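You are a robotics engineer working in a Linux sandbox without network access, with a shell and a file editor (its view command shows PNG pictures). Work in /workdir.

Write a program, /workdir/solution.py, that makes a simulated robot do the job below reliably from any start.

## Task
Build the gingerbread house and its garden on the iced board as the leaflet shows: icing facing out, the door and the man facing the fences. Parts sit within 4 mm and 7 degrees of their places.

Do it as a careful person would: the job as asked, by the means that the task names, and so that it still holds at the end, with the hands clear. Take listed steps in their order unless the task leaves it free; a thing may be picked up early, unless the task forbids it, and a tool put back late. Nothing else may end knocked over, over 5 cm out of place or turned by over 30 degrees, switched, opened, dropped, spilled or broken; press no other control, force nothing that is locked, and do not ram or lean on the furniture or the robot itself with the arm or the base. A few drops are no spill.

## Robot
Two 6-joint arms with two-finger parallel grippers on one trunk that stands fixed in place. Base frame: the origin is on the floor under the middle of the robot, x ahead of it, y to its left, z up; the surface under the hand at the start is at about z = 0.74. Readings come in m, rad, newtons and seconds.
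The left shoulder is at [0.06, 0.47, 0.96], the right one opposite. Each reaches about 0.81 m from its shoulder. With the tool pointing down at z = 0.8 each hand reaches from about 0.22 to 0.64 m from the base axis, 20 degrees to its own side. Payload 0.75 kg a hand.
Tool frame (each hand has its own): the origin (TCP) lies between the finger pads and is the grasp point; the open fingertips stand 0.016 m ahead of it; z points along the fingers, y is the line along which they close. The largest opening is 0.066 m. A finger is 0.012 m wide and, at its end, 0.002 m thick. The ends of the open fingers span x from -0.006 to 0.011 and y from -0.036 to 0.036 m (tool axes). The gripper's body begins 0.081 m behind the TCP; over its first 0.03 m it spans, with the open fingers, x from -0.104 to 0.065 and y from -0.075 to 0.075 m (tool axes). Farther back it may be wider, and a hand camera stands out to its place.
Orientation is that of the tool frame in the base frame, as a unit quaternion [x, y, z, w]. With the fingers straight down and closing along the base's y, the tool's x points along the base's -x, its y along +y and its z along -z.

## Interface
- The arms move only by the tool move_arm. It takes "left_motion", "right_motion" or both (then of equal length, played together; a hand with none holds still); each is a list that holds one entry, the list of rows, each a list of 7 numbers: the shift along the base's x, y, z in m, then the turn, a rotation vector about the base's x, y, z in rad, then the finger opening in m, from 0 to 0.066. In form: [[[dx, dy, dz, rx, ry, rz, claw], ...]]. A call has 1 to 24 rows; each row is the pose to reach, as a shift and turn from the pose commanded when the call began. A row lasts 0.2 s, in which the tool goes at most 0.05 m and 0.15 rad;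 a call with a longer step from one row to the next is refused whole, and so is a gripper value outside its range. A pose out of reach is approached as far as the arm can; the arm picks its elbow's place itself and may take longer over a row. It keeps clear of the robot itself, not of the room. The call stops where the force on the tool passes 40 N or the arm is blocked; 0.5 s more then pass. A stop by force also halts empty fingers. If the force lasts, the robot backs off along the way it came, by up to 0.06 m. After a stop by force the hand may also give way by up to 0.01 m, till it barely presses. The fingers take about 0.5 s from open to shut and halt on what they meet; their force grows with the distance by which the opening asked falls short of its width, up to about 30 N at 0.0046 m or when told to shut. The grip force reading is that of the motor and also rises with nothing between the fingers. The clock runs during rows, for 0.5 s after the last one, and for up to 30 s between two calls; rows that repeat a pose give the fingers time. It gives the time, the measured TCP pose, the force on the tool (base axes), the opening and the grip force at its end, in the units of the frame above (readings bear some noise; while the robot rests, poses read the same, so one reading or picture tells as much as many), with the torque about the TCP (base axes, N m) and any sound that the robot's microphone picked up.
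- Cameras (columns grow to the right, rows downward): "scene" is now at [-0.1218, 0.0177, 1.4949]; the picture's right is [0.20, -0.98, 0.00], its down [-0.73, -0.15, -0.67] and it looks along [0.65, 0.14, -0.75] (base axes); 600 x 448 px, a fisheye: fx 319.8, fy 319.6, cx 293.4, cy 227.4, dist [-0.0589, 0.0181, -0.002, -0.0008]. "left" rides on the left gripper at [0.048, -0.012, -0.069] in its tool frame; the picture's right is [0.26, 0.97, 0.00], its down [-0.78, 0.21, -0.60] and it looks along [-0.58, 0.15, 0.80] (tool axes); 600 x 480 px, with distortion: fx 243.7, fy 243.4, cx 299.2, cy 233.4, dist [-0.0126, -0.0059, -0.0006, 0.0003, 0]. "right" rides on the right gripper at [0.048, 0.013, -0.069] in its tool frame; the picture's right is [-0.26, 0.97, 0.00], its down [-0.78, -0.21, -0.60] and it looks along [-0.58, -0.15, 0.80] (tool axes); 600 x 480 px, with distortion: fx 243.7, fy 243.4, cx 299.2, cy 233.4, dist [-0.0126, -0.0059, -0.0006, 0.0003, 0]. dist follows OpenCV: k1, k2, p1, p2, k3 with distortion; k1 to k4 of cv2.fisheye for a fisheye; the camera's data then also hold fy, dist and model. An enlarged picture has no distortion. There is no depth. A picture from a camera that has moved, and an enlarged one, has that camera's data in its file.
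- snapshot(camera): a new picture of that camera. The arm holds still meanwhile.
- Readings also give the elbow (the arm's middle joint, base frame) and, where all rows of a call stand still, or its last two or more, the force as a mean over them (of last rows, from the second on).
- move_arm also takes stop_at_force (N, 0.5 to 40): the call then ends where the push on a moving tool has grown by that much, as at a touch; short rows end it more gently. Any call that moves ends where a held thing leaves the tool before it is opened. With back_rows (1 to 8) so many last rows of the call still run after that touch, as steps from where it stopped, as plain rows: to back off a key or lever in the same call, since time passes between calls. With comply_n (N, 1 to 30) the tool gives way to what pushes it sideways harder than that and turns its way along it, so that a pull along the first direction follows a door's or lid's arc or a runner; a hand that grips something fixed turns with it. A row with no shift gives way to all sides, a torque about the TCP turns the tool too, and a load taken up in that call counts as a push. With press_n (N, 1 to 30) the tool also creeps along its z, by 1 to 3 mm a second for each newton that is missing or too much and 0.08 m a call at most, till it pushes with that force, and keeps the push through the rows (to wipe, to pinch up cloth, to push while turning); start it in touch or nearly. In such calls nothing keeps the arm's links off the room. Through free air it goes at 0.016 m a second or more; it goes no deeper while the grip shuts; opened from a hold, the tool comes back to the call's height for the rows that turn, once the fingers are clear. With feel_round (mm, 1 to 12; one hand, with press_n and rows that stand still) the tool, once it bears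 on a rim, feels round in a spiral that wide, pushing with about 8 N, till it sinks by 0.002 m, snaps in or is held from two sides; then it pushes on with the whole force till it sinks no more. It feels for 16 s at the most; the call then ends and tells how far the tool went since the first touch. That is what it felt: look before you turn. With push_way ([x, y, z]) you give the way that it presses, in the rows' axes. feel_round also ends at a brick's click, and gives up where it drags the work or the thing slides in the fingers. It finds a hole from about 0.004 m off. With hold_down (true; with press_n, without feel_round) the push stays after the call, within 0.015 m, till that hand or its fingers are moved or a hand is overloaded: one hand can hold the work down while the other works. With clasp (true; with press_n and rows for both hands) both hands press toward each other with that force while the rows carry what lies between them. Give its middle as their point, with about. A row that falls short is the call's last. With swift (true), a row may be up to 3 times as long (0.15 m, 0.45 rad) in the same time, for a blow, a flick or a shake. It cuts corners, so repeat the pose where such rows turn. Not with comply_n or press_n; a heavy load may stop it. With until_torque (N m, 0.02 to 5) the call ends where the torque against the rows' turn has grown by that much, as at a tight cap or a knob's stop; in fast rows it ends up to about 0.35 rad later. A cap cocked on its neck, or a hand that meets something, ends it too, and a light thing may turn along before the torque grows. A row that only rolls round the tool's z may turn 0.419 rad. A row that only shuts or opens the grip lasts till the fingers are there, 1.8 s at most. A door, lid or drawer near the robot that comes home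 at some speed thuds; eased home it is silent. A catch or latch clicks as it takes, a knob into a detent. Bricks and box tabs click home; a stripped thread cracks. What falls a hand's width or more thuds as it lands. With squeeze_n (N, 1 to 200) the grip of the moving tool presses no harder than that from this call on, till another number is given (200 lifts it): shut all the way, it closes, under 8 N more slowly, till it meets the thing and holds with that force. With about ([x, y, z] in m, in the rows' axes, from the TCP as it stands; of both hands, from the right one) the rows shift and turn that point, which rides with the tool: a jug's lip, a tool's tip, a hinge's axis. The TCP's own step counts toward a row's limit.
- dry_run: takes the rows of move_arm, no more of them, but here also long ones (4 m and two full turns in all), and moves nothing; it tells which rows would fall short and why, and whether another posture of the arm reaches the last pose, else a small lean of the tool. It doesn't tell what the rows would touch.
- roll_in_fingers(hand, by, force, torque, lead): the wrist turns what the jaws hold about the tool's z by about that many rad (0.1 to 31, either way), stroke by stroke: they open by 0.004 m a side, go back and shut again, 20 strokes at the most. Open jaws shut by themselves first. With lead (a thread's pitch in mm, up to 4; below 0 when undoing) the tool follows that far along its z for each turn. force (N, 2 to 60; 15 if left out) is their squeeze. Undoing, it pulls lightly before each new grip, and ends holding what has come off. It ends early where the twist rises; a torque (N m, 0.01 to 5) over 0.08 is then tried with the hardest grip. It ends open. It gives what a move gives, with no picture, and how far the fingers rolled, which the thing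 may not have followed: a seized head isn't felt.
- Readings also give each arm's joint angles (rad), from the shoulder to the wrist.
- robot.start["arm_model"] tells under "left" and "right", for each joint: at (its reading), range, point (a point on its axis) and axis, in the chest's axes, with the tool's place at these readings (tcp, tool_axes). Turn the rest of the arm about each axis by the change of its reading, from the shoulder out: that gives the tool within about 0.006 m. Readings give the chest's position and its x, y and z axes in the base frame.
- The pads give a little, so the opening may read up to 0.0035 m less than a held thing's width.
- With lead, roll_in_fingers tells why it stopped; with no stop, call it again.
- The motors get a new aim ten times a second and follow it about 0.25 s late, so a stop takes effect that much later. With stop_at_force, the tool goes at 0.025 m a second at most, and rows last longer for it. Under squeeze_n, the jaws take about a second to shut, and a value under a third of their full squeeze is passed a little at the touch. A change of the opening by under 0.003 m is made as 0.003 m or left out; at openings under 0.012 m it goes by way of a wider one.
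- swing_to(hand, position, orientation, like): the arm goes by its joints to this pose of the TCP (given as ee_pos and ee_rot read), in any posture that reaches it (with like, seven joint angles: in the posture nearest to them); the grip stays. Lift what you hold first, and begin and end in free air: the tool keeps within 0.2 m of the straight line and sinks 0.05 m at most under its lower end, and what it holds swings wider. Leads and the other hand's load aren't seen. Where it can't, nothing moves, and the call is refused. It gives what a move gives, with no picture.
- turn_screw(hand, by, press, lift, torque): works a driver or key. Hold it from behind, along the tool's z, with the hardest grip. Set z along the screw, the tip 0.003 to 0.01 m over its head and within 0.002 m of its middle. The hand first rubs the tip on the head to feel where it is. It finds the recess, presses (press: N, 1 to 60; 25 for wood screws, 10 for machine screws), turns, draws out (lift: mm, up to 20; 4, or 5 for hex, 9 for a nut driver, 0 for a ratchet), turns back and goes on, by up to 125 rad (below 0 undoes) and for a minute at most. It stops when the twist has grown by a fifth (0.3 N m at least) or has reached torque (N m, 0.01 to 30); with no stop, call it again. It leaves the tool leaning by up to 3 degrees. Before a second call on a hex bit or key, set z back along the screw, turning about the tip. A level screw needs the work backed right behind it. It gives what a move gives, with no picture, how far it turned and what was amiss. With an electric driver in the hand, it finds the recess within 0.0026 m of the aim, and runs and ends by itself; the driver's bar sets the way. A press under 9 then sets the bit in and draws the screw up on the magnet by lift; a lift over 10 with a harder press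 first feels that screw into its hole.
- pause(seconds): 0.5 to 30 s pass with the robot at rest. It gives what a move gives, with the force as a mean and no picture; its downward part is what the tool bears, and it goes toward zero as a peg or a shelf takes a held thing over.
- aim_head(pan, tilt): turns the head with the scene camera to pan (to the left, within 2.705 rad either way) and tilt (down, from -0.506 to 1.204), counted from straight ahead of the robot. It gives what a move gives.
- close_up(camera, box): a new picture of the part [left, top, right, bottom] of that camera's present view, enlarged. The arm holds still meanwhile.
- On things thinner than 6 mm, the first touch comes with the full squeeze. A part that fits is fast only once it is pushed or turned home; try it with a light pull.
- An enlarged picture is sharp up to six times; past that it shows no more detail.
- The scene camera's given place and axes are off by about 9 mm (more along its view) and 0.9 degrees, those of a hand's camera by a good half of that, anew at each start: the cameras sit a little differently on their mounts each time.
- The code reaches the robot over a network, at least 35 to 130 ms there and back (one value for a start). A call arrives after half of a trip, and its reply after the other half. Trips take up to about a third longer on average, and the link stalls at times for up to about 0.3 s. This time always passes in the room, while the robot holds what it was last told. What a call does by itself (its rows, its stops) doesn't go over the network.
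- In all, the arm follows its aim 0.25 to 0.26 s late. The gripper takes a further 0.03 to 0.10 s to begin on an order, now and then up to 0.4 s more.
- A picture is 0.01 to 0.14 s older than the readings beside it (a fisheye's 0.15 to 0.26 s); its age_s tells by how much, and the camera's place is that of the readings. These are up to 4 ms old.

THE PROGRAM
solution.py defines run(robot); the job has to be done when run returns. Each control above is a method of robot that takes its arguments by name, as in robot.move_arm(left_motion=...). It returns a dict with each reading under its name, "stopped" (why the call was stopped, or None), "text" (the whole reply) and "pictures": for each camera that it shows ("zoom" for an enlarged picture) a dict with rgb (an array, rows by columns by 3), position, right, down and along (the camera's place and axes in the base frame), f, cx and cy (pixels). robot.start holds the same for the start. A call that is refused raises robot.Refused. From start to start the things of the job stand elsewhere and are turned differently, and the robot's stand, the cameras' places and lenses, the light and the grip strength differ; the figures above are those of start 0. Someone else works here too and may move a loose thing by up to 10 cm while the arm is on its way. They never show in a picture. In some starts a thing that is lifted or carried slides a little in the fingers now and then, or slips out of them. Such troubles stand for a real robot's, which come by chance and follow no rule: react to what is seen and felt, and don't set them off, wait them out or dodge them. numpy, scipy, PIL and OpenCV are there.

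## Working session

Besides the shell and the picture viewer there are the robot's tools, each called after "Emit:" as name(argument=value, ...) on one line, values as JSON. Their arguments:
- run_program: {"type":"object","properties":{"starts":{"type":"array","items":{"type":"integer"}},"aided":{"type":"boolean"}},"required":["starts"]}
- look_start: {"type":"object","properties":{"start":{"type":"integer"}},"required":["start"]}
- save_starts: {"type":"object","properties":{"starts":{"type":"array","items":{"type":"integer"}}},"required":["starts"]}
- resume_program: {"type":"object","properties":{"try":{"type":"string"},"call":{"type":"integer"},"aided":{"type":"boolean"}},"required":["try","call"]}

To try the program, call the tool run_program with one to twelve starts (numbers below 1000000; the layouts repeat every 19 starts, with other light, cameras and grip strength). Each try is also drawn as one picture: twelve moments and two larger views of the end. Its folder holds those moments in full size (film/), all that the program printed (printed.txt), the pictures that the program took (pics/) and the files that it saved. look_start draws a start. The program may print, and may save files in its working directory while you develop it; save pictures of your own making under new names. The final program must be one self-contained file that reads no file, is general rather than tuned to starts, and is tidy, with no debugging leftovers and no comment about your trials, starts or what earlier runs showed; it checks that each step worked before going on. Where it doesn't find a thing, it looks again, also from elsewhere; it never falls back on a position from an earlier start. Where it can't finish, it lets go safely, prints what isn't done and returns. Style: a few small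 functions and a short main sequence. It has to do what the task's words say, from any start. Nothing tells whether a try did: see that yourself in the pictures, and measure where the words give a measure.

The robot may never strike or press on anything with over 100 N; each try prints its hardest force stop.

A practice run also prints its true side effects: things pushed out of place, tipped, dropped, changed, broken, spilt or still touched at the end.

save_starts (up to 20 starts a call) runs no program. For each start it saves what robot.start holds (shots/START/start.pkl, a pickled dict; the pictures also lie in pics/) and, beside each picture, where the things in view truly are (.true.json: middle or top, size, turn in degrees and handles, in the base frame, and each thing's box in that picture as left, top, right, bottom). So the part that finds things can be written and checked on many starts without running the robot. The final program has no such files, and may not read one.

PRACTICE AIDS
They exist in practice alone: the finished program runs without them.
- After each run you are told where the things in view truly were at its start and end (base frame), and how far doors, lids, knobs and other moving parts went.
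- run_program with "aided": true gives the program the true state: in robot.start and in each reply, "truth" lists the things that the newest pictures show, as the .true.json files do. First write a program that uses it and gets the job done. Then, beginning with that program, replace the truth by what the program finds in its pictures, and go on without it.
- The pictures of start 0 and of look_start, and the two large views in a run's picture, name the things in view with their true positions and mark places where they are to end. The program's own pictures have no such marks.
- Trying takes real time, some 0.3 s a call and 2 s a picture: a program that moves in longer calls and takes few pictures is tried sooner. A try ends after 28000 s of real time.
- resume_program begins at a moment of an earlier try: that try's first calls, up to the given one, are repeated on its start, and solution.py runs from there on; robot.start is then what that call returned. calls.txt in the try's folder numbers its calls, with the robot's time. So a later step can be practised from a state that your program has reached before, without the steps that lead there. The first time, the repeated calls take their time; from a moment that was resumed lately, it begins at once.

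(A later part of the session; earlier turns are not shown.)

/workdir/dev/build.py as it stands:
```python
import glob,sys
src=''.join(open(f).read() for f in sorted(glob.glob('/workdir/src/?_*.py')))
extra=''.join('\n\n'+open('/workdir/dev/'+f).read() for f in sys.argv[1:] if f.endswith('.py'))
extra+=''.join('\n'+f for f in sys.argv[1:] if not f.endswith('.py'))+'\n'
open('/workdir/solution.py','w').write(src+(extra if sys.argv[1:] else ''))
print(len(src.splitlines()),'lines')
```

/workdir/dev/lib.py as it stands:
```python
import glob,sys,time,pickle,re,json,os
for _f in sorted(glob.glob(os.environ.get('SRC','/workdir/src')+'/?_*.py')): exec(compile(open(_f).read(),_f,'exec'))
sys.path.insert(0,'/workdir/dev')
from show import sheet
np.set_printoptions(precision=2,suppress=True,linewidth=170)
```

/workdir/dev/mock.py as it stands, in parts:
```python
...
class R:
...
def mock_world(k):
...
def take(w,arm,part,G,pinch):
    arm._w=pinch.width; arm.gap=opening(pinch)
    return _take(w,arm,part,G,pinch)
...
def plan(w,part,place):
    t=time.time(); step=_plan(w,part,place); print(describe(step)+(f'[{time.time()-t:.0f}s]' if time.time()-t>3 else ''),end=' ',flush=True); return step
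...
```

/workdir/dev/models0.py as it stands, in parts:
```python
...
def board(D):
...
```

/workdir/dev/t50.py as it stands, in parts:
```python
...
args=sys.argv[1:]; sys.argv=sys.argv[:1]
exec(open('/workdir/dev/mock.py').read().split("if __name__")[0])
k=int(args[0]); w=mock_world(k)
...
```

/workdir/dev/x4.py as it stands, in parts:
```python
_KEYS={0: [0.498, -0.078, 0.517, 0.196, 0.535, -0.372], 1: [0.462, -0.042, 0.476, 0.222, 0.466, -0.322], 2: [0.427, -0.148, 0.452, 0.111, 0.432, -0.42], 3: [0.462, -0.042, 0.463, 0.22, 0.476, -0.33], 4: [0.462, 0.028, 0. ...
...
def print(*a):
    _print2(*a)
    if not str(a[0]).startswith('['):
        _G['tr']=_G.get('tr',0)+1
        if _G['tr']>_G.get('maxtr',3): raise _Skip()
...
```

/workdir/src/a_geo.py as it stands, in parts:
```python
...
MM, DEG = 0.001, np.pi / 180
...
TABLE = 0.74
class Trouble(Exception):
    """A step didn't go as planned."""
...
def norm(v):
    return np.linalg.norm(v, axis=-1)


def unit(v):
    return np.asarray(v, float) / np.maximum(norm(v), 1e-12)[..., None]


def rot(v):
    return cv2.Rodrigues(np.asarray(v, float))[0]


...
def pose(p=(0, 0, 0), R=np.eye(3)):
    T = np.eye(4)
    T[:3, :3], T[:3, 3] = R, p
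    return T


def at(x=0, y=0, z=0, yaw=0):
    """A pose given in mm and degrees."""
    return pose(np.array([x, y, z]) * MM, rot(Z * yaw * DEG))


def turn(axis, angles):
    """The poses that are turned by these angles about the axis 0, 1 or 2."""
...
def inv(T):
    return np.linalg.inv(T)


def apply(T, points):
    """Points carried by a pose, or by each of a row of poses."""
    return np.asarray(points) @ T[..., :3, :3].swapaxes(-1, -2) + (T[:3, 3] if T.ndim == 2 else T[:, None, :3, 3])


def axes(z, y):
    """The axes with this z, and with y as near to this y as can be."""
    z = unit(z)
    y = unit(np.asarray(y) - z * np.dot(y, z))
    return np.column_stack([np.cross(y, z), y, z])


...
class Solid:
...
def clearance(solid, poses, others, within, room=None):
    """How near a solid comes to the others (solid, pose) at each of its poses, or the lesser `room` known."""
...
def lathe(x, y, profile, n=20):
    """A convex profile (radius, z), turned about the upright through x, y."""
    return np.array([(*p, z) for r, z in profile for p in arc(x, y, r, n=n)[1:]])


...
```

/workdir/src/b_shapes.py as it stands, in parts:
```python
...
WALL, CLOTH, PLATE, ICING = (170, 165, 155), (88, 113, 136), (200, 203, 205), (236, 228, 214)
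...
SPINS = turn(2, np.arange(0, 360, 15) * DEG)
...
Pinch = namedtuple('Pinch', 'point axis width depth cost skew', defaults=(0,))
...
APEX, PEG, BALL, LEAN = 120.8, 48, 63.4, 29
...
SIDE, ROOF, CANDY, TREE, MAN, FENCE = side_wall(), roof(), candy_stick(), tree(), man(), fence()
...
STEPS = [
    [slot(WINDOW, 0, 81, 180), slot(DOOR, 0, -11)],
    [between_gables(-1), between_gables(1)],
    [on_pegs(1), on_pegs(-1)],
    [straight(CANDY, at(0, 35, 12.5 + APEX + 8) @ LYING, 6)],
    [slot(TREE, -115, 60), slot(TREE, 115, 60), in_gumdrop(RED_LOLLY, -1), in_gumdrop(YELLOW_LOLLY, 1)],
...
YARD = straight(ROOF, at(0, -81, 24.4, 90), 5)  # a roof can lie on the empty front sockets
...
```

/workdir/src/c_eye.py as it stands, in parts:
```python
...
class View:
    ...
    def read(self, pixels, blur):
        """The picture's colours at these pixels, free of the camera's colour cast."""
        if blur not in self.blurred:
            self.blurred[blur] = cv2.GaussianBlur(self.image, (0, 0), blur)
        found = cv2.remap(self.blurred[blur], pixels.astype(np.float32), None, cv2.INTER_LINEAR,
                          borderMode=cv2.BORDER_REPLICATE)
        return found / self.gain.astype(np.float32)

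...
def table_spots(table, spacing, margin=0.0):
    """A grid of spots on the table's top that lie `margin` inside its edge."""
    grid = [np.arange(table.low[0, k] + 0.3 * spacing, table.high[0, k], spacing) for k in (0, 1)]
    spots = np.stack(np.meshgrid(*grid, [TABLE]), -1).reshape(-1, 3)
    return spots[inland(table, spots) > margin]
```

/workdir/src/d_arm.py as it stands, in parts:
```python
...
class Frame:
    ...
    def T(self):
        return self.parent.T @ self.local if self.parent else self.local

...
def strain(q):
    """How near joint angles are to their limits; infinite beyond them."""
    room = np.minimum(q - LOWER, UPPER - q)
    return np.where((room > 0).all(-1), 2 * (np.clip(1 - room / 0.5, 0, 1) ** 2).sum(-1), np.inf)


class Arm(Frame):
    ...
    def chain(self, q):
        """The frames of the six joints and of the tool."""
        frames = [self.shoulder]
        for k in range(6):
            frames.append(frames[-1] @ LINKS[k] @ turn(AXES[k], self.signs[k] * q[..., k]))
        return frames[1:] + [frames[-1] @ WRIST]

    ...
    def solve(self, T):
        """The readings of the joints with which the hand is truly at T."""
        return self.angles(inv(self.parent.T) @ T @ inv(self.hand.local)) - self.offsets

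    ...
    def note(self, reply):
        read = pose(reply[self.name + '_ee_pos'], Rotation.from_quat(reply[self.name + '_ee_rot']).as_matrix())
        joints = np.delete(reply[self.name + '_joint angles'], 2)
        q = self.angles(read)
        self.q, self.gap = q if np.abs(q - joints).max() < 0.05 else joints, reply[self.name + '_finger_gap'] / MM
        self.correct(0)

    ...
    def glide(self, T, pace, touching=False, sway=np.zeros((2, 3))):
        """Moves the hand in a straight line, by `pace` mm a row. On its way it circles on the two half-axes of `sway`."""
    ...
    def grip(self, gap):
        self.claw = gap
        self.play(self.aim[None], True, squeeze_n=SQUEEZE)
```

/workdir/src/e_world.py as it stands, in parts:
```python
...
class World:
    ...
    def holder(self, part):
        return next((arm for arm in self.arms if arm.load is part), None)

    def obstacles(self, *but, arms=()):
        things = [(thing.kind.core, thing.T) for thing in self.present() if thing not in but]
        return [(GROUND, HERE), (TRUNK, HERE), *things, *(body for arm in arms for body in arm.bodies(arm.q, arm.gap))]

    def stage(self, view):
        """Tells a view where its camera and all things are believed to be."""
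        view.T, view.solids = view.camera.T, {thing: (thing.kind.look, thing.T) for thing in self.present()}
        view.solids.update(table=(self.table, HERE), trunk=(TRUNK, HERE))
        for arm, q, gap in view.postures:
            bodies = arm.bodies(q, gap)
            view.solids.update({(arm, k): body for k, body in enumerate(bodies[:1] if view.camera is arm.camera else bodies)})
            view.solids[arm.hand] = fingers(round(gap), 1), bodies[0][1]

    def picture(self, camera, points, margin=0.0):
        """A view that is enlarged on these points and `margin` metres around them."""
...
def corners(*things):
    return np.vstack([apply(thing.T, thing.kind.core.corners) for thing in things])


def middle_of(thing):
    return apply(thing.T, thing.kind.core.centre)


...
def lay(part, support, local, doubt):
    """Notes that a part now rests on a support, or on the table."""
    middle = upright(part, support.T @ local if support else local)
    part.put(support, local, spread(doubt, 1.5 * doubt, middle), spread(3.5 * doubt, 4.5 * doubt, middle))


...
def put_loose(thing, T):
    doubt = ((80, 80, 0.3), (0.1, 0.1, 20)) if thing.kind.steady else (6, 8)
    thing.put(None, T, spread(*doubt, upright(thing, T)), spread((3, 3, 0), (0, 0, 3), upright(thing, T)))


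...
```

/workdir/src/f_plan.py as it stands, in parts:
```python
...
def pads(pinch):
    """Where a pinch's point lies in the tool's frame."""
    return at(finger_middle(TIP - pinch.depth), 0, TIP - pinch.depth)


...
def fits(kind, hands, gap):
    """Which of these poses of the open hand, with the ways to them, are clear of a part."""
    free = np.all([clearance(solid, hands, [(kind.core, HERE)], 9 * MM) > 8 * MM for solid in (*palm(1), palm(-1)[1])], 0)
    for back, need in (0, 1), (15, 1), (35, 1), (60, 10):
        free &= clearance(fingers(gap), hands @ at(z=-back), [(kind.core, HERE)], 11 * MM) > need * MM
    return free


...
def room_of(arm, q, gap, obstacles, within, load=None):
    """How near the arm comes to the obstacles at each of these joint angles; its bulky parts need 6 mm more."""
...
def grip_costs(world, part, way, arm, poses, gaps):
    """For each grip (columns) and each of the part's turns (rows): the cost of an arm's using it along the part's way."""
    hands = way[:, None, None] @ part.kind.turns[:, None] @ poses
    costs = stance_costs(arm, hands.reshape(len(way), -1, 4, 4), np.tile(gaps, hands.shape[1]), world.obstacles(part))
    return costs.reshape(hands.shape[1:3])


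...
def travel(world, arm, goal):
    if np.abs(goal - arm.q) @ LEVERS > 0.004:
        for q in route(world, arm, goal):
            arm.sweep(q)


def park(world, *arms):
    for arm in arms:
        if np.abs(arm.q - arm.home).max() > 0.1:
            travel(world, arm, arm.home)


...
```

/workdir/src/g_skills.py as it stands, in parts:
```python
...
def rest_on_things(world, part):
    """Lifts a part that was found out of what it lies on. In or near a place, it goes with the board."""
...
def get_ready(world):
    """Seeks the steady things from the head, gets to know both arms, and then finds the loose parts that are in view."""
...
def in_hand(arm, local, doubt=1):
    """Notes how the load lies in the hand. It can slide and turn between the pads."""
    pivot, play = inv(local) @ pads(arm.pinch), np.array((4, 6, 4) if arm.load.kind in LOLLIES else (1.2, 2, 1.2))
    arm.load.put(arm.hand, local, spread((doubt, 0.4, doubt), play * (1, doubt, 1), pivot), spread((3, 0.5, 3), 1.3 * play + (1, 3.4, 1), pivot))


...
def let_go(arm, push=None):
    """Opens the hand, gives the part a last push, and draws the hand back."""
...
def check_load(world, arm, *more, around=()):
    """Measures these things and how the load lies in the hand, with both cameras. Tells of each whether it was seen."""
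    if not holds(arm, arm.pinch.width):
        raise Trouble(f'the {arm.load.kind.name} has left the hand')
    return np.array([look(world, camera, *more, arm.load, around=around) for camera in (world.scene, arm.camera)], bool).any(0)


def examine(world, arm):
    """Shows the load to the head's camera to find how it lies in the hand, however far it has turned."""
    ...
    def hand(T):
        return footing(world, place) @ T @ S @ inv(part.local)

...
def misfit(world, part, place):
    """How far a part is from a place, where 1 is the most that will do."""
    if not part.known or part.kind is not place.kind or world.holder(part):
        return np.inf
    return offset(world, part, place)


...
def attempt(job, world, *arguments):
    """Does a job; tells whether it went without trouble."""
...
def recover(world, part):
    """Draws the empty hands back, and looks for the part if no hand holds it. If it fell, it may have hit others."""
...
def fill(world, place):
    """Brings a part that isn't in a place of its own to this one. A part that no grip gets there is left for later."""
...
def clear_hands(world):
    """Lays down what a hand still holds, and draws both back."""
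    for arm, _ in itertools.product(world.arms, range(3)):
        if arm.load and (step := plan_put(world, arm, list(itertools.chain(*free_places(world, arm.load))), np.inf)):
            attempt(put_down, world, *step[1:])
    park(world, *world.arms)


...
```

```bash
cd /workdir && cat > dev/x5.py <<'E'
_P=None
def _part(w,i):
    place=list(itertools.chain(*STEPS))[i]
    return min((p for p in w.things if p.kind is place.kind and p.parent is not w.board),key=lambda p:norm(p.T[:3,3]-(w.board.T@place.local)[:3,3])),place
def _peek(w,part,tag):
    w.picture(w.scene,corners(part),0.1); c=middle_of(part)
    ts=[t for t in _G['truth'] or () if t['name'].endswith(part.kind.name)]
    arm=w.holder(part)
    _say('PEEK',tag,'believed',(c/MM).round(),'tilt %.0f'%(np.arccos(part.T[2,2])/DEG),'true',[(np.round(np.array(t['centre'])/MM),{k:v for k,v in t.items() if 'tilt' in k or 'turn' in k or 'lean' in k}) for t in sorted(ts,key=lambda t:norm(t['centre']-c))[:1]],arm and round(arm.gap,1))
def _topple(w,arm,part,tilt,seed):
    reach=part.kind.core.radius; spots=np.array([pose(s) for s in table_spots(w.table,0.02,0.7*reach+0.01)])
    disc=Solid([(lathe(0,0,[(0.9*reach/MM,2),(0.9*reach/MM,30)],12),CLOTH)])
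    spots=spots[clearance(disc,spots,w.obstacles(part)[1:],0.02)>5*MM]
    spots=spots[np.argsort(np.abs(norm(spots[:,:2,3]-arm.shoulder[:2,3])-0.42))[:6]]
    poses=np.array([s@S@at(0,np.sign(tilt)*part.kind.core.centre[2]/MM,14)@turn(0,tilt*DEG) for s in spots for S in SPINS])
    q=arm.solve(poses@inv(part.local)); q=q[strain(q)<1.5]; q=q[room_of(arm,q,arm.gap,w.obstacles(part),0.03,part)>0.008]
    travel(w,arm,q[np.random.default_rng(seed).integers(len(q))])
def _drop(w,arm):
    arm.grip(30); arm.gap=0; arm.claw=30
    part=arm.load; put_loose(part,part.T); part.known,arm.load=False,None
    arm.note(arm.robot.pause(seconds=1)); arm.glide(arm.hand.T@at(z=-40),14)
def _first_pick(w,i):
    part,place=_part(w,i)
    if place.kind is ROOF: place=YARD
    for _ in range(3):
        step=plan(w,part,place); attempt(step[0],w,*step[1:])
        if w.holder(part): return part,place,w.holder(part)
    raise Trouble('no first pick')
def _job_peg(w,i,squeeze,phi,tilt,along=0):
    global SQUEEZE
    part,place,arm=_first_pick(w,i); _topple(w,arm,part,tilt,i+squeeze); _drop(w,arm); recover(w,part); _peek(w,part,'lying')
    up=np.sign(part.T[2,1]); options=[]
    for s,flip,f,a in itertools.product((1,-1),(1,-1),(phi,phi-12,phi+12),(5.5,7)):
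        out,slope=unit([s,0,1]),unit([s,0,-1]); pinch=Pinch(APEX*Z+PEG*slope+a*out,slope,13,2.5,0)
        G=pose(pinch.point*MM,axes(-np.cos(f*DEG)*out-np.sin(f*DEG)*up*Y,flip*slope))@inv(pads(pinch))
        C,p=apply(part.T,[(-s*0.055,-up*0.004,0),pinch.point*MM]); axis=unit(np.cross(p-C,Z)); rest=np.pi/2-np.arcsin(unit(p-C)[2])
        Ts=[pose(C)@pose(R=rot(axis*rest*k/6))@pose(-C)@part.T for k in range(7)]; Ts.append(at(z=30)@Ts[-1])
        way=np.array([pose(apply(T,pinch.point*MM),rot(axis*rest*along*min(k,6)/6))@pose(-p)@part.T for k,T in enumerate(Ts)])
        for b in w.arms: options.append((grip_costs(w,part,way,b,G[None],np.array([22]))[0,0]+0.1*abs(f-phi)+a+9*(not fits(part.kind,G[None],22)[0]),b,G,pinch,way,Ts,f,a))
    cost,arm,G,pinch,way,Ts,f,a=min(options,key=lambda o:o[0]); _say('peg option',round(cost,1),arm.name,f,a)
    if not np.isfinite(cost): raise Trouble('no peg grip')
    SQUEEZE=squeeze; T0=part.T
    try:
        park(w,arm.other)
        if not take(w,arm,part,G,pinch): raise Trouble('no take')
        _peek(w,part,'gripped'); shift=part.T@inv(T0); local=part.local
        for k in range(1,8):
            arm.glide(shift@way[k]@inv(local),6,True); in_hand(arm,inv(arm.hand.T)@shift@Ts[k],3)
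            if k in (1,3,6,7): _peek(w,part,'arc %d'%k)
        seen=check_load(w,arm); _peek(w,part,'checked %s'%seen)
        if not seen[0]: examine(w,arm); _peek(w,part,'examined')
        else:
            H=at(z=40)@arm.hand.T; arm.glide(H,8,True)
            for angle in 20,40,60:
                for sign in ((1,-1) if angle==20 else (sign,)):
                    q=arm.solve(H@turn(1,sign*np.array([angle,60])*DEG))
                    if np.isfinite(strain(q)).all() and room_of(arm,q,13,w.obstacles(part),0.02).min()>0.01: break
                else: break
                arm.glide(H@turn(1,sign*angle*DEG),8,True); _peek(w,part,'tilt %d'%angle)
            check_load(w,arm); _peek(w,part,'checked')
    finally: SQUEEZE=5
    fill(w,place); _peek(w,part,'filled')
def _job_drop(w,i,tilt=None):
    part,place,arm=_first_pick(w,i)
    if tilt is None: arm.glide(at(12,20*arm.side,20)@arm.hand.T,8,True)
    else: _topple(w,arm,part,tilt,i)
    _drop(w,arm); recover(w,part); _peek(w,part,'lying'); fill(w,place); _peek(w,part,'filled')
def _job_dent(w,i,squeeze):
    global SQUEEZE
    part,place=_part(w,i); step=plan(w,part,place); parent,local=part.parent,part.local; SQUEEZE=squeeze
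    try:
        if take(w,*step[1:]): step[1].robot.pause(seconds=3); lay(part,parent,local,0.5); let_go(step[1]); _say('squeezed',part.kind.name,squeeze)
    finally: SQUEEZE=5
    park(w,*w.arms)
def _job_fill(w,i):
    place=list(itertools.chain(*STEPS))[i]; fill(w,place); _say('misfit',min(misfit(w,p,place) for p in w.things))
def _main(robot):
    w=World(robot); get_ready(w)
    key=min(_KEYS,key=lambda k:norm(np.array(_KEYS[k])-np.concatenate([t.T[:2,3] for t in (w.board,*w.stands[:2])])))
    _say('layout',key,'unknown',[t.kind.name for t in w.things if not t.known]); _jobs(w,key)
def _jobs(w,key):
    for name,*a in _JOBS[key]:
        _G['tr']=0
        if _G['n']>_G.get('maxn',330): break
        try: _say('JOB',name,*a); globals()['_job_'+name](w,*a)
        except (_Skip,Trouble) as e:
            _say('SKIP',name,*a,e); _G['tr']=-3
            try: clear_hands(w)
            except (_Skip,Trouble): return
            if any(arm.load for arm in w.arms): return
E
cat > dev/t51.py <<'E'
import sys
args=sys.argv[1:]; __name__='x'
exec(open('/workdir/dev/mock.py').read())
_G=dict(n=0,truth=None,t=0,maxtr=5)
def _say(*a): print('[]',*a)
exec(open('/workdir/dev/x4.py').read()); exec(open('/workdir/dev/x5.py').read())
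World.picture=lambda *a,**k:None
R.pause=lambda s,**k:None
def _drop(w,arm):
    part=arm.load; T=part.T; arm.load=None; arm.gap=arm.claw=30
    up=T[:3,2]*(1,1,0)+0.01*T[:3,1]
    put_loose(part,pose([*T[:2,3],TABLE+0.004],axes(up,Z*(np.sign(T[2,1]) or 1))) if part.kind is not ROOF else pose([*T[:2,3],TABLE],T[:3,:3])); rest_on_things(w,part)
    arm.glide(arm.hand.T@at(z=-40),14)
_JOBS=eval(open(args[0]).read().split('=',1)[1])
for k in map(int,args[1:]) if args[1:] else _JOBS:
    print('=====',k); _jobs(mock_world(k),k)
E
cat > dev/j1.py <<'E'
_JOBS={8:[('peg',1,5,75,35),('peg',0,5,75,-35)],16:[('peg',1,5,87,-35),('fill',9),('fill',10)],18:[('peg',1,5,63,35,0.5),('peg',0,8,75,35)],13:[('peg',1,10,75,35),('fill',10),('peg',0,5,75,35)],
4:[('peg',1,12,75,-35),('fill',10),('peg',0,7,75,35)],12:[('peg',1,15,75,35),('peg',0,5,75,-35,0.3)],
1:[('drop',2,35),('dent',1,7),('dent',0,9),('drop',11)],15:[('drop',2),('dent',1,11),('dent',0,13),('fill',9),('drop',12)],
3:[('drop',8),('drop',11,35),('fill',10),('drop',12,35)],7:[('fill',2),('drop',3,-35),('drop',8,35)],9:[('fill',0),('fill',1),('fill',2),('fill',3)],2:[('drop',1),('drop',0),('drop',4)]}
E
timeout 580 python dev/t51.py dev/j1.py 8 18 1 15 2 2>&1 | grep -v PEEK | cut -c1-250
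```

```text
===== 8
[] JOB peg 1 5 75 35
Traceback (most recent call last):
  File "/workdir/dev/t51.py", line 16, in <module>
    print('=====',k); _jobs(mock_world(k),k)
                      ~~~~~^^^^^^^^^^^^^^^^^
  File "<string>", line 85, in _jobs
  File "<string>", line 31, in _job_peg
  File "<string>", line 26, in _first_pick
  File "<string>", line 59, in plan
TypeError: print() got an unexpected keyword argument 'end'
```

```bash
cd /workdir && sed -i 's/^def print(\*a):\n    _print2(\*a)//' dev/x4.py && python - <<'E'
s=open('dev/t51.py').read()
s=s.replace("World.picture=","import builtins; print=builtins.print\nWorld.picture=")
open('dev/t51.py','w').write(s)
E
timeout 580 python dev/t51.py dev/j1.py 8 18 1 15 2 2>&1 | grep -v '^.. PEEK' | sed 's/\[\] PEEK.*//' | cut -c1-250
```

```text
===== 8
[] JOB peg 1 5 75 35
pick:l(0,78,w8) 
[] peg option 9.0 left 75 7
hand:l(0,12,w8) hand:r(0,78,w8) Traceback (most recent call last):
  File "/workdir/dev/t51.py", line 17, in <module>
    print('=====',k); _jobs(mock_world(k),k)
                      ~~~~~^^^^^^^^^^^^^^^^^
  File "<string>", line 85, in _jobs
  File "<string>", line 62, in _job_peg
  File "/workdir/src/g_skills.py", line 434, in fill
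    elif step := plan(world, part, place):
                 ~~~~^^^^^^^^^^^^^^^^^^^^
  File "<string>", line 59, in plan
  File "<string>", line 56, in describe
NameError: name 'w' is not defined
```

```bash
cd /workdir && sed -i 's/print(.=====.,k); _jobs(mock_world(k),k)/print("=====",k); w=mock_world(k); _jobs(w,k)/' dev/t51.py && (timeout 580 python dev/t51.py dev/j1.py 8 18 1 15 2 16 > /tmp/m1.txt 2>&1 & timeout 580 python dev/t51.py dev/j1.py 13 4 12 3 7 9 > /tmp/m2.txt 2>&1; wait); cat /tmp/m1.txt /tmp/m2.txt | sed 's/\[\] PEEK.*//' | grep -v '^$' | cut -c1-250
```

```text
===== 8
[] JOB peg 1 5 75 35
pick:l(0,78,w8) 
[] peg option 9.0 left 75 7
hand:l(0,12,w8) hand:r(0,78,w8) put_:l0(z-1.0) 
[] JOB peg 0 5 75 -35
pick:l(0,78,w8) 
[] peg option 10.1 left 75 7
put_:l4(z-0.7) 
===== 18
[] JOB peg 1 5 63 35 0.5
pick:l(0,78,w8) 
[] peg option inf left 63 5.5
[] SKIP peg 1 5 63 35 0.5 no peg grip
[] JOB peg 0 8 75 35
pick:l(0,78,w8) 
[] peg option inf left 75 5.5
[] SKIP peg 0 8 75 35 no peg grip
===== 1
[] JOB drop 2 35
pick:l(0,50,w8) 
pick:l(0,50,w8) put_:l0(z-0.7) 
[] JOB dent 1 7
pick:l(0,78,w8) [] squeezed door gable 7
[] JOB dent 0 9
pick:l(26,78,w8,s-5) [] squeezed window gable 9
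[] JOB drop 11
pick:r(0,41,w8) 
NOGRIP[7s] no grip gets the man to its place
NOGRIP[6s] no grip gets the man to its place
===== 15
[] JOB drop 2
pick:r(31,55,w8) 
NOGRIP[6s] no grip gets the side wall to its place
NOGRIP[6s] no grip gets the side wall to its place
[] JOB dent 1 11
pick:l(0,78,w8) [] squeezed door gable 11
[] JOB dent 0 13
pick:l(-26,78,w8) [] squeezed window gable 13
[] JOB fill 9
pick:r(0,63,w24) hand:r(0,63,w24) put_:l0(z-0.8) [] misfit 4.20539024479226e-15
[] JOB drop 12
pick:r(7,27,w8) 
NOGRIP[4s] no grip gets the fence to its place
NOGRIP[4s] no grip gets the fence to its place
===== 2
[] JOB drop 1
pick:l(0,104,w8) 
NOGRIP[6s] no grip gets the door gable to its place
NOGRIP[6s] no grip gets the door gable to its place
[] JOB drop 0
pick:l(-42,54,w8) 
NOGRIP[5s] no grip gets the window gable to its place
NOGRIP[5s] no grip gets the window gable to its place
[] JOB drop 4
pick:l(0,20,w22) 
pick:l(0,20,w22) put_:lYARD(z-0.7) 
===== 16
[] JOB peg 1 5 87 -35
pick:l(0,78,w8) 
[] peg option 10.9 left 75 7
hand:l(0,12,w8) hand:r(0,78,w8) put_:l0(z-1.0) 
[] JOB fill 9
pick:r(0,63,w24) hand:r(0,63,w24) put_:l0(z-0.5) [] misfit 0.0
[] JOB fill 10
pick:r(0,63,w24) hand:r(0,63,w24) put_:l0(z-0.8) [] misfit 4.20539024479226e-15
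===== 13
[] JOB peg 1 10 75 35
pick:l(0,78,w8) 
[] peg option 9.0 left 75 7
put_:l4(z-0.7) 
[] JOB fill 10
pick:r(0,63,w24) hand:r(0,63,w24) put_:l0(z-0.8) [] misfit 4.20539024479226e-15
[] JOB peg 0 5 75 35
pick:l(26,78,w8) 
[] peg option 9.0 left 75 7
put_:l0(z-0.7) 
===== 4
[] JOB peg 1 12 75 -35
pick:l(0,78,w8) 
[] peg option 9.8 left 75 7
put_:l0(z-0.7) 
[] JOB fill 10
pick:r(0,63,w24) hand:r(0,63,w24) put_:l0(z-0.9) [] misfit 0.0
[] JOB peg 0 7 75 35
pick:l(26,78,w8) 
[] peg option 9.2 left 75 7
hand:l(0,12,w8) hand:r(0,78,w8) put_:l0(z-0.7) 
===== 12
[] JOB peg 1 15 75 35
pick:l(0,78,w8) 
[] peg option 14.4 left 63 7
[] SKIP peg 1 15 75 35 the left arm can't reach
[] JOB peg 0 5 75 -35 0.3
pick:l(-42,54,w8) 
[] peg option 9.7 left 75 7
hand:l(26,78,w8) put_:r0(z-1.0) 
===== 3
[] JOB drop 8
pick:r(0,47,w8) 
NOGRIP no grip gets the tree to its place
NOGRIP no grip gets the tree to its place
[] JOB drop 11 35
pick:r(0,41,w8) 
pick:r(0,58,w21) hand:r(0,16,w8) hand:l(0,58,w8) put_:r0(z-0.5) 
[] JOB fill 10
pick:r(0,63,w24) hand:r(0,63,w24) put_:l0(z-0.7) [] misfit 0.0
[] JOB drop 12 35
pick:r(7,27,w8) 
pick:r(-7,27,w8) put_:r0(z-1.0) 
===== 7
[] JOB fill 2
pick:l(0,50,w8) put_:l0(z-0.9) [] misfit 0.0
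[] JOB drop 3 -35
pick:l(0,34,w8) 
pick:l(0,32,w63) hand:l(-31,55,w8) put_:r0(z-0.9) 
[] JOB drop 8 35
pick:r(0,47,w8) 
pick:r(0,47,w8) put_:r0(z-0.9) 
===== 9
[] JOB fill 0
pick:l(0,104,w8,s-13) hand:l(26,78,w8) hand:r(0,104,w8) hand:l(-26,78,w8) put_:r8(z-0.5) [] misfit 2.10269512239613e-15
[] JOB fill 1
pick:l(0,104,w8) put_:l0(z-0.5) [] misfit 0.0
[] JOB fill 2
pick:l(-10,56,w8) put_:l16(z-0.9) [] misfit 0.0
[] JOB fill 3
pick:l(-31,55,w8) hand:l(10,56,w8) put_:r11(z-1.0) [] misfit 0.0
```

```bash
cd /workdir && timeout 60 python dev/build.py keep.py wrap.py x4.py x5.py j1.py "_G['maxtotal']=20" "_G['maxtr']=4" && timeout 100 python -c "import solution"
```

```text
2007 lines
```

Emit:
run_program(starts=[96,97,98,99,102,103,104,107,108,110,111,113], aided=true)

```text
start 96: the program crashed; ended at 11 s after 6 calls; force stops 0; side effects: none; picture: runs/015_start96/film.png
truly, at the start (base frame, m): iced board middle [0.462, -0.042, 0.756], turned -90.0 degrees; gingerbread door gable middle [0.51, 0.22, 0.812], turned -94.0 degrees; gingerbread window gable middle [0.58, 0.214, 0.812], turned -94.0 degrees; gingerbread side wall middle [0.371, 0.23, 0.783], turned -94.0 degrees; gingerbread side wall middle [0.441, 0.225, 0.783], turned -94.0 degrees; gingerbread roof middle [0.382, 0.356, 0.754], turned -90.0 degrees; gingerbread roof middle [0.675, 0.342, 0.754], turned 69.0 degrees; biscuit tree middle [0.548, -0.275, 0.793], turned -87.0 degrees; biscuit tree middle [0.553, -0.359, 0.793], turned -87.0 degrees; gingerbread man middle [0.466, -0.322, 0.786], turned -87.0 degrees; wafer fence middle [0.379, -0.284, 0.772], turned -87.0 degrees; wafer fence middle [0.383, -0.368, 0.772], turned -87.0 degrees; red lollipop middle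 [0.606, -0.315, 0.748], turned 12.0 degrees; yellow lollipop middle [0.57, -0.458, 0.748], turned 170.0 degrees; candy stick middle [0.339, -0.486, 0.758], turned -57.0 degrees; wall stand middle [0.476, 0.222, 0.751], turned -94.0 degrees
truly, at the end (base frame, m): iced board middle [0.462, -0.042, 0.756], turned -90.0 degrees; gingerbread door gable middle [0.51, 0.22, 0.812], turned -94.0 degrees; gingerbread window gable middle [0.58, 0.214, 0.812], turned -94.0 degrees; gingerbread side wall middle [0.371, 0.23, 0.783], turned -94.0 degrees; gingerbread side wall middle [0.441, 0.225, 0.783], turned -94.0 degrees; gingerbread roof middle [0.382, 0.356, 0.754], turned -90.0 degrees; gingerbread roof middle [0.675, 0.342, 0.754], turned 69.0 degrees; biscuit tree middle [0.548, -0.275, 0.793], turned -87.0 degrees; biscuit tree middle [0.553, -0.359, 0.793], turned -87.0 degrees; gingerbread man middle [0.466, -0.322, 0.786], turned -87.0 degrees; wafer fence middle [0.379, -0.284, 0.772], turned -87.0 degrees; wafer fence middle [0.383, -0.368, 0.772], turned -87.0 degrees; red lollipop middle [0.606, -0.315, 0.748], turned 12.0 degrees; yellow lollipop middle [0.57, -0.458, 0.748], turned 170.0 degrees; candy stick middle [0.339, -0.486, 0.758], turned -57.0 degrees; candy rest middle [0.339, -0.486, 0.748], turned -57.0 degrees
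Traceback (most recent call last):
  File "solution.py", line 2091, in run
    try: _main(_Robot(robot))
         ~~~~~^^^^^^^^^^^^^^^
  File "solution.py", line 2199, in _main
    w=World(robot); get_ready(w)
                    ~~~~~~~~~^^^
  File "solution.py", line 2074, in get_ready
    if not _G.get('resumed'): _get_ready(w); _ck(w,'ready')
                              ~~~~~~~~~~^^^
  File "solution.py", line 1656, in get_ready
    seek(world, wide, thing, tries)
    ~~~~^^^^^^^^^^^^^^^^^^^^^^^^^^^
  File "solution.py", line 1273, in seek
    thing.known = bool(poses) and try_poses(world, view, thing, poses, put_loose)
                                  ~~~~~~~~~^^^^^^^^^^^^^^^^^^^^^^^^^^^^^^^^^^^^^^
  File "solution.py", line 1256, in try_poses
    return bool(measure(world, view, thing, WINDOW_SIZE))
                ~~~~~~~^^^^^^^^^^^^^^^^^^^^^^^^^^^^^^^^^
  File "solution.py", line 2056, in measure
    before=_dumps((w,view.__class__,{x:y for x,y in view.__dict__.items() if x not in('blurred','solids')},thing,a,k)) if _G.get('full',1) else None
           ~~~~~~^^^^^^^^^^^^^^^^^^^^^^^^^^^^^^^^^^^^^^^^^^^^^^^^^^^^^^^^^^^^^^^^^^^^^^^^^^^^^^^^^^^^^^^^^^^^^^^^^^^^^
  File "solution.py", line 2028, in _dumps
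    b=io.BytesIO(); _P(b).dump(o); return zlib.compress(b.getvalue(),1)
                    ~~^^^
TypeError: 'NoneType' object is not callable

Traceback (most recent call last):
  File "solution.py", line 2095, in run
    if w: _ck(w,'end')
          ~~~^^^^^^^^^
  File "solution.py", line 2065, in _ck
    def _ck(w,tag): _G['cks'][_G['n']]=(tag,_dumps(w))
                                            ~~~~~~^^^
  File "solution.py", line 2028, in _dumps
    b=io.BytesIO(); _P(b).dump(o); return zlib.compress(b.getvalue(),1)
                    ~~^^^
TypeError: 'NoneType' object is not callable

start 97: the program crashed; ended at 12 s after 7 calls; force stops 0; side effects: none; picture: runs/015_start97/film.png
truly, at the start (base frame, m): iced board middle [0.427, -0.148, 0.756], turned -90.0 degrees; gingerbread door gable middle [0.486, 0.11, 0.812], turned -92.0 degrees; gingerbread window gable middle [0.557, 0.108, 0.812], turned -92.0 degrees; gingerbread side wall middle [0.347, 0.114, 0.783], turned -92.0 degrees; gingerbread side wall middle [0.417, 0.112, 0.783], turned -92.0 degrees; gingerbread roof middle [0.352, 0.342, 0.754], turned -90.0 degrees; gingerbread roof middle [0.715, 0.247, 0.754], turned 126.0 degrees; biscuit tree middle [0.517, -0.378, 0.793], turned -90.0 degrees; biscuit tree middle [0.517, -0.462, 0.793], turned -90.0 degrees; gingerbread man middle [0.432, -0.42, 0.786], turned -90.0 degrees; wafer fence middle [0.347, -0.378, 0.772], turned -90.0 degrees; wafer fence middle [0.347, -0.462, 0.772], turned -90.0 degrees; red lollipop middle [0.313, -0.67, 0.748], turned 20.0 degrees; yellow lollipop middle [0.575, -0.637, 0.748], turned -22.0 degrees; candy stick middle [0.366, -0.591, 0.758], turned -91.0 degrees; wall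 stand middle [0.452, 0.111, 0.751], turned -92.0 degrees
truly, at the end (base frame, m): iced board middle [0.427, -0.148, 0.756], turned -90.0 degrees; gingerbread door gable middle [0.486, 0.11, 0.812], turned -92.0 degrees; gingerbread window gable middle [0.557, 0.108, 0.812], turned -92.0 degrees; gingerbread side wall middle [0.347, 0.114, 0.783], turned -92.0 degrees; gingerbread side wall middle [0.417, 0.112, 0.783], turned -92.0 degrees; gingerbread roof middle [0.352, 0.342, 0.754], turned -90.0 degrees; gingerbread roof middle [0.715, 0.247, 0.754], turned 126.0 degrees; biscuit tree middle [0.517, -0.378, 0.793], turned -90.0 degrees; biscuit tree middle [0.517, -0.462, 0.793], turned -90.0 degrees; gingerbread man middle [0.432, -0.42, 0.786], turned -90.0 degrees; wafer fence middle [0.347, -0.378, 0.772], turned -90.0 degrees; wafer fence middle [0.347, -0.462, 0.772], turned -90.0 degrees; red lollipop middle [0.313, -0.67, 0.748], turned 20.0 degrees; yellow lollipop middle [0.575, -0.637, 0.748], turned -22.0 degrees; candy stick middle [0.366, -0.591, 0.758], turned -91.0 degrees; candy rest middle [0.366, -0.591, 0.748], turned -91.0 degrees
Traceback (most recent call last):
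  File "solution.py", line 2091, in run
    try: _main(_Robot(robot))
         ~~~~~^^^^^^^^^^^^^^^
  File "solution.py", line 2199, in _main
    w=World(robot); get_ready(w)
                    ~~~~~~~~~^^^
  File "solution.py", line 2074, in get_ready
    if not _G.get('resumed'): _get_ready(w); _ck(w,'ready')
                              ~~~~~~~~~~^^^
  File "solution.py", line 1656, in get_ready
    seek(world, wide, thing, tries)
    ~~~~^^^^^^^^^^^^^^^^^^^^^^^^^^^
  File "solution.py", line 1273, in seek
    thing.known = bool(poses) and try_poses(world, view, thing, poses, put_loose)
                                  ~~~~~~~~~^^^^^^^^^^^^^^^^^^^^^^^^^^^^^^^^^^^^^^
  File "solution.py", line 1256, in try_poses
    return bool(measure(world, view, thing, WINDOW_SIZE))
                ~~~~~~~^^^^^^^^^^^^^^^^^^^^^^^^^^^^^^^^^
  File "solution.py", line 2056, in measure
    before=_dumps((w,view.__class__,{x:y for x,y in view.__dict__.items() if x not in('blurred','solids')},thing,a,k)) if _G.get('full',1) else None
           ~~~~~~^^^^^^^^^^^^^^^^^^^^^^^^^^^^^^^^^^^^^^^^^^^^^^^^^^^^^^^^^^^^^^^^^^^^^^^^^^^^^^^^^^^^^^^^^^^^^^^^^^^^^
  File "solution.py", line 2028, in _dumps
    b=io.BytesIO(); _P(b).dump(o); return zlib.compress(b.getvalue(),1)
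                    ~~^^^
TypeError: 'NoneType' object is not callable

Traceback (most recent call last):
  File "solution.py", line 2095, in run
    if w: _ck(w,'end')
          ~~~^^^^^^^^^
  File "solution.py", line 2065, in _ck
    def _ck(w,tag): _G['cks'][_G['n']]=(tag,_dumps(w))
                                            ~~~~~~^^^
  File "solution.py", line 2028, in _dumps
    b=io.BytesIO(); _P(b).dump(o); return zlib.compress(b.getvalue(),1)
                    ~~^^^
TypeError: 'NoneType' object is not callable

start 98: the program crashed; ended at 11 s after 6 calls; force stops 0; side effects: none; picture: runs/015_start98/film.png
truly, at the start (base frame, m): iced board middle [0.462, -0.042, 0.756], turned -90.0 degrees; gingerbread door gable middle [0.497, 0.22, 0.812], turned -89.0 degrees; gingerbread window gable middle [0.568, 0.221, 0.812], turned -89.0 degrees; gingerbread side wall middle [0.358, 0.219, 0.783], turned -89.0 degrees; gingerbread side wall middle [0.428, 0.22, 0.783], turned -89.0 degrees; gingerbread roof middle [0.361, 0.459, 0.754], turned 36.0 degrees; gingerbread roof middle [0.642, 0.375, 0.754], turned -133.0 degrees; biscuit tree middle [0.563, -0.292, 0.793], turned -92.0 degrees; biscuit tree middle [0.56, -0.376, 0.793], turned -92.0 degrees; gingerbread man middle [0.476, -0.33, 0.786], turned -92.0 degrees; wafer fence middle [0.393, -0.285, 0.772], turned -92.0 degrees; wafer fence middle [0.39, -0.369, 0.772], turned -92.0 degrees; red lollipop middle [0.701, -0.452, 0.748], turned 15.0 degrees; yellow lollipop middle [0.426, -0.468, 0.772], turned -110.0 degrees; candy stick middle [0.505, -0.493, 0.758], turned -105.0 degrees; wall stand middle [0.463, 0.22, 0.751], turned -89.0 degrees
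truly, at the end (base frame, m): iced board middle [0.462, -0.042, 0.756], turned -90.0 degrees; gingerbread door gable middle [0.497, 0.22, 0.812], turned -89.0 degrees; gingerbread window gable middle [0.568, 0.221, 0.812], turned -89.0 degrees; gingerbread side wall middle [0.358, 0.219, 0.783], turned -89.0 degrees; gingerbread side wall middle [0.428, 0.22, 0.783], turned -89.0 degrees; gingerbread roof middle [0.361, 0.459, 0.754], turned 36.0 degrees; gingerbread roof middle [0.642, 0.375, 0.754], turned -133.0 degrees; biscuit tree middle [0.563, -0.292, 0.793], turned -92.0 degrees; biscuit tree middle [0.56, -0.376, 0.793], turned -92.0 degrees; gingerbread man middle [0.476, -0.33, 0.786], turned -92.0 degrees; wafer fence middle [0.393, -0.285, 0.772], turned -92.0 degrees; wafer fence middle [0.39, -0.369, 0.772], turned -92.0 degrees; red lollipop middle [0.701, -0.452, 0.748], turned 15.0 degrees; yellow lollipop middle [0.426, -0.468, 0.772], turned -110.0 degrees; candy stick middle [0.505, -0.493, 0.758], turned -105.0 degrees
Traceback (most recent call last):
  File "solution.py", line 2091, in run
    try: _main(_Robot(robot))
         ~~~~~^^^^^^^^^^^^^^^
  File "solution.py", line 2199, in _main
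    w=World(robot); get_ready(w)
                    ~~~~~~~~~^^^
  File "solution.py", line 2074, in get_ready
    if not _G.get('resumed'): _get_ready(w); _ck(w,'ready')
                              ~~~~~~~~~~^^^
  File "solution.py", line 1656, in get_ready
    seek(world, wide, thing, tries)
    ~~~~^^^^^^^^^^^^^^^^^^^^^^^^^^^
  File "solution.py", line 1273, in seek
    thing.known = bool(poses) and try_poses(world, view, thing, poses, put_loose)
                                  ~~~~~~~~~^^^^^^^^^^^^^^^^^^^^^^^^^^^^^^^^^^^^^^
  File "solution.py", line 1256, in try_poses
    return bool(measure(world, view, thing, WINDOW_SIZE))
                ~~~~~~~^^^^^^^^^^^^^^^^^^^^^^^^^^^^^^^^^
  File "solution.py", line 2056, in measure
    before=_dumps((w,view.__class__,{x:y for x,y in view.__dict__.items() if x not in('blurred','solids')},thing,a,k)) if _G.get('full',1) else None
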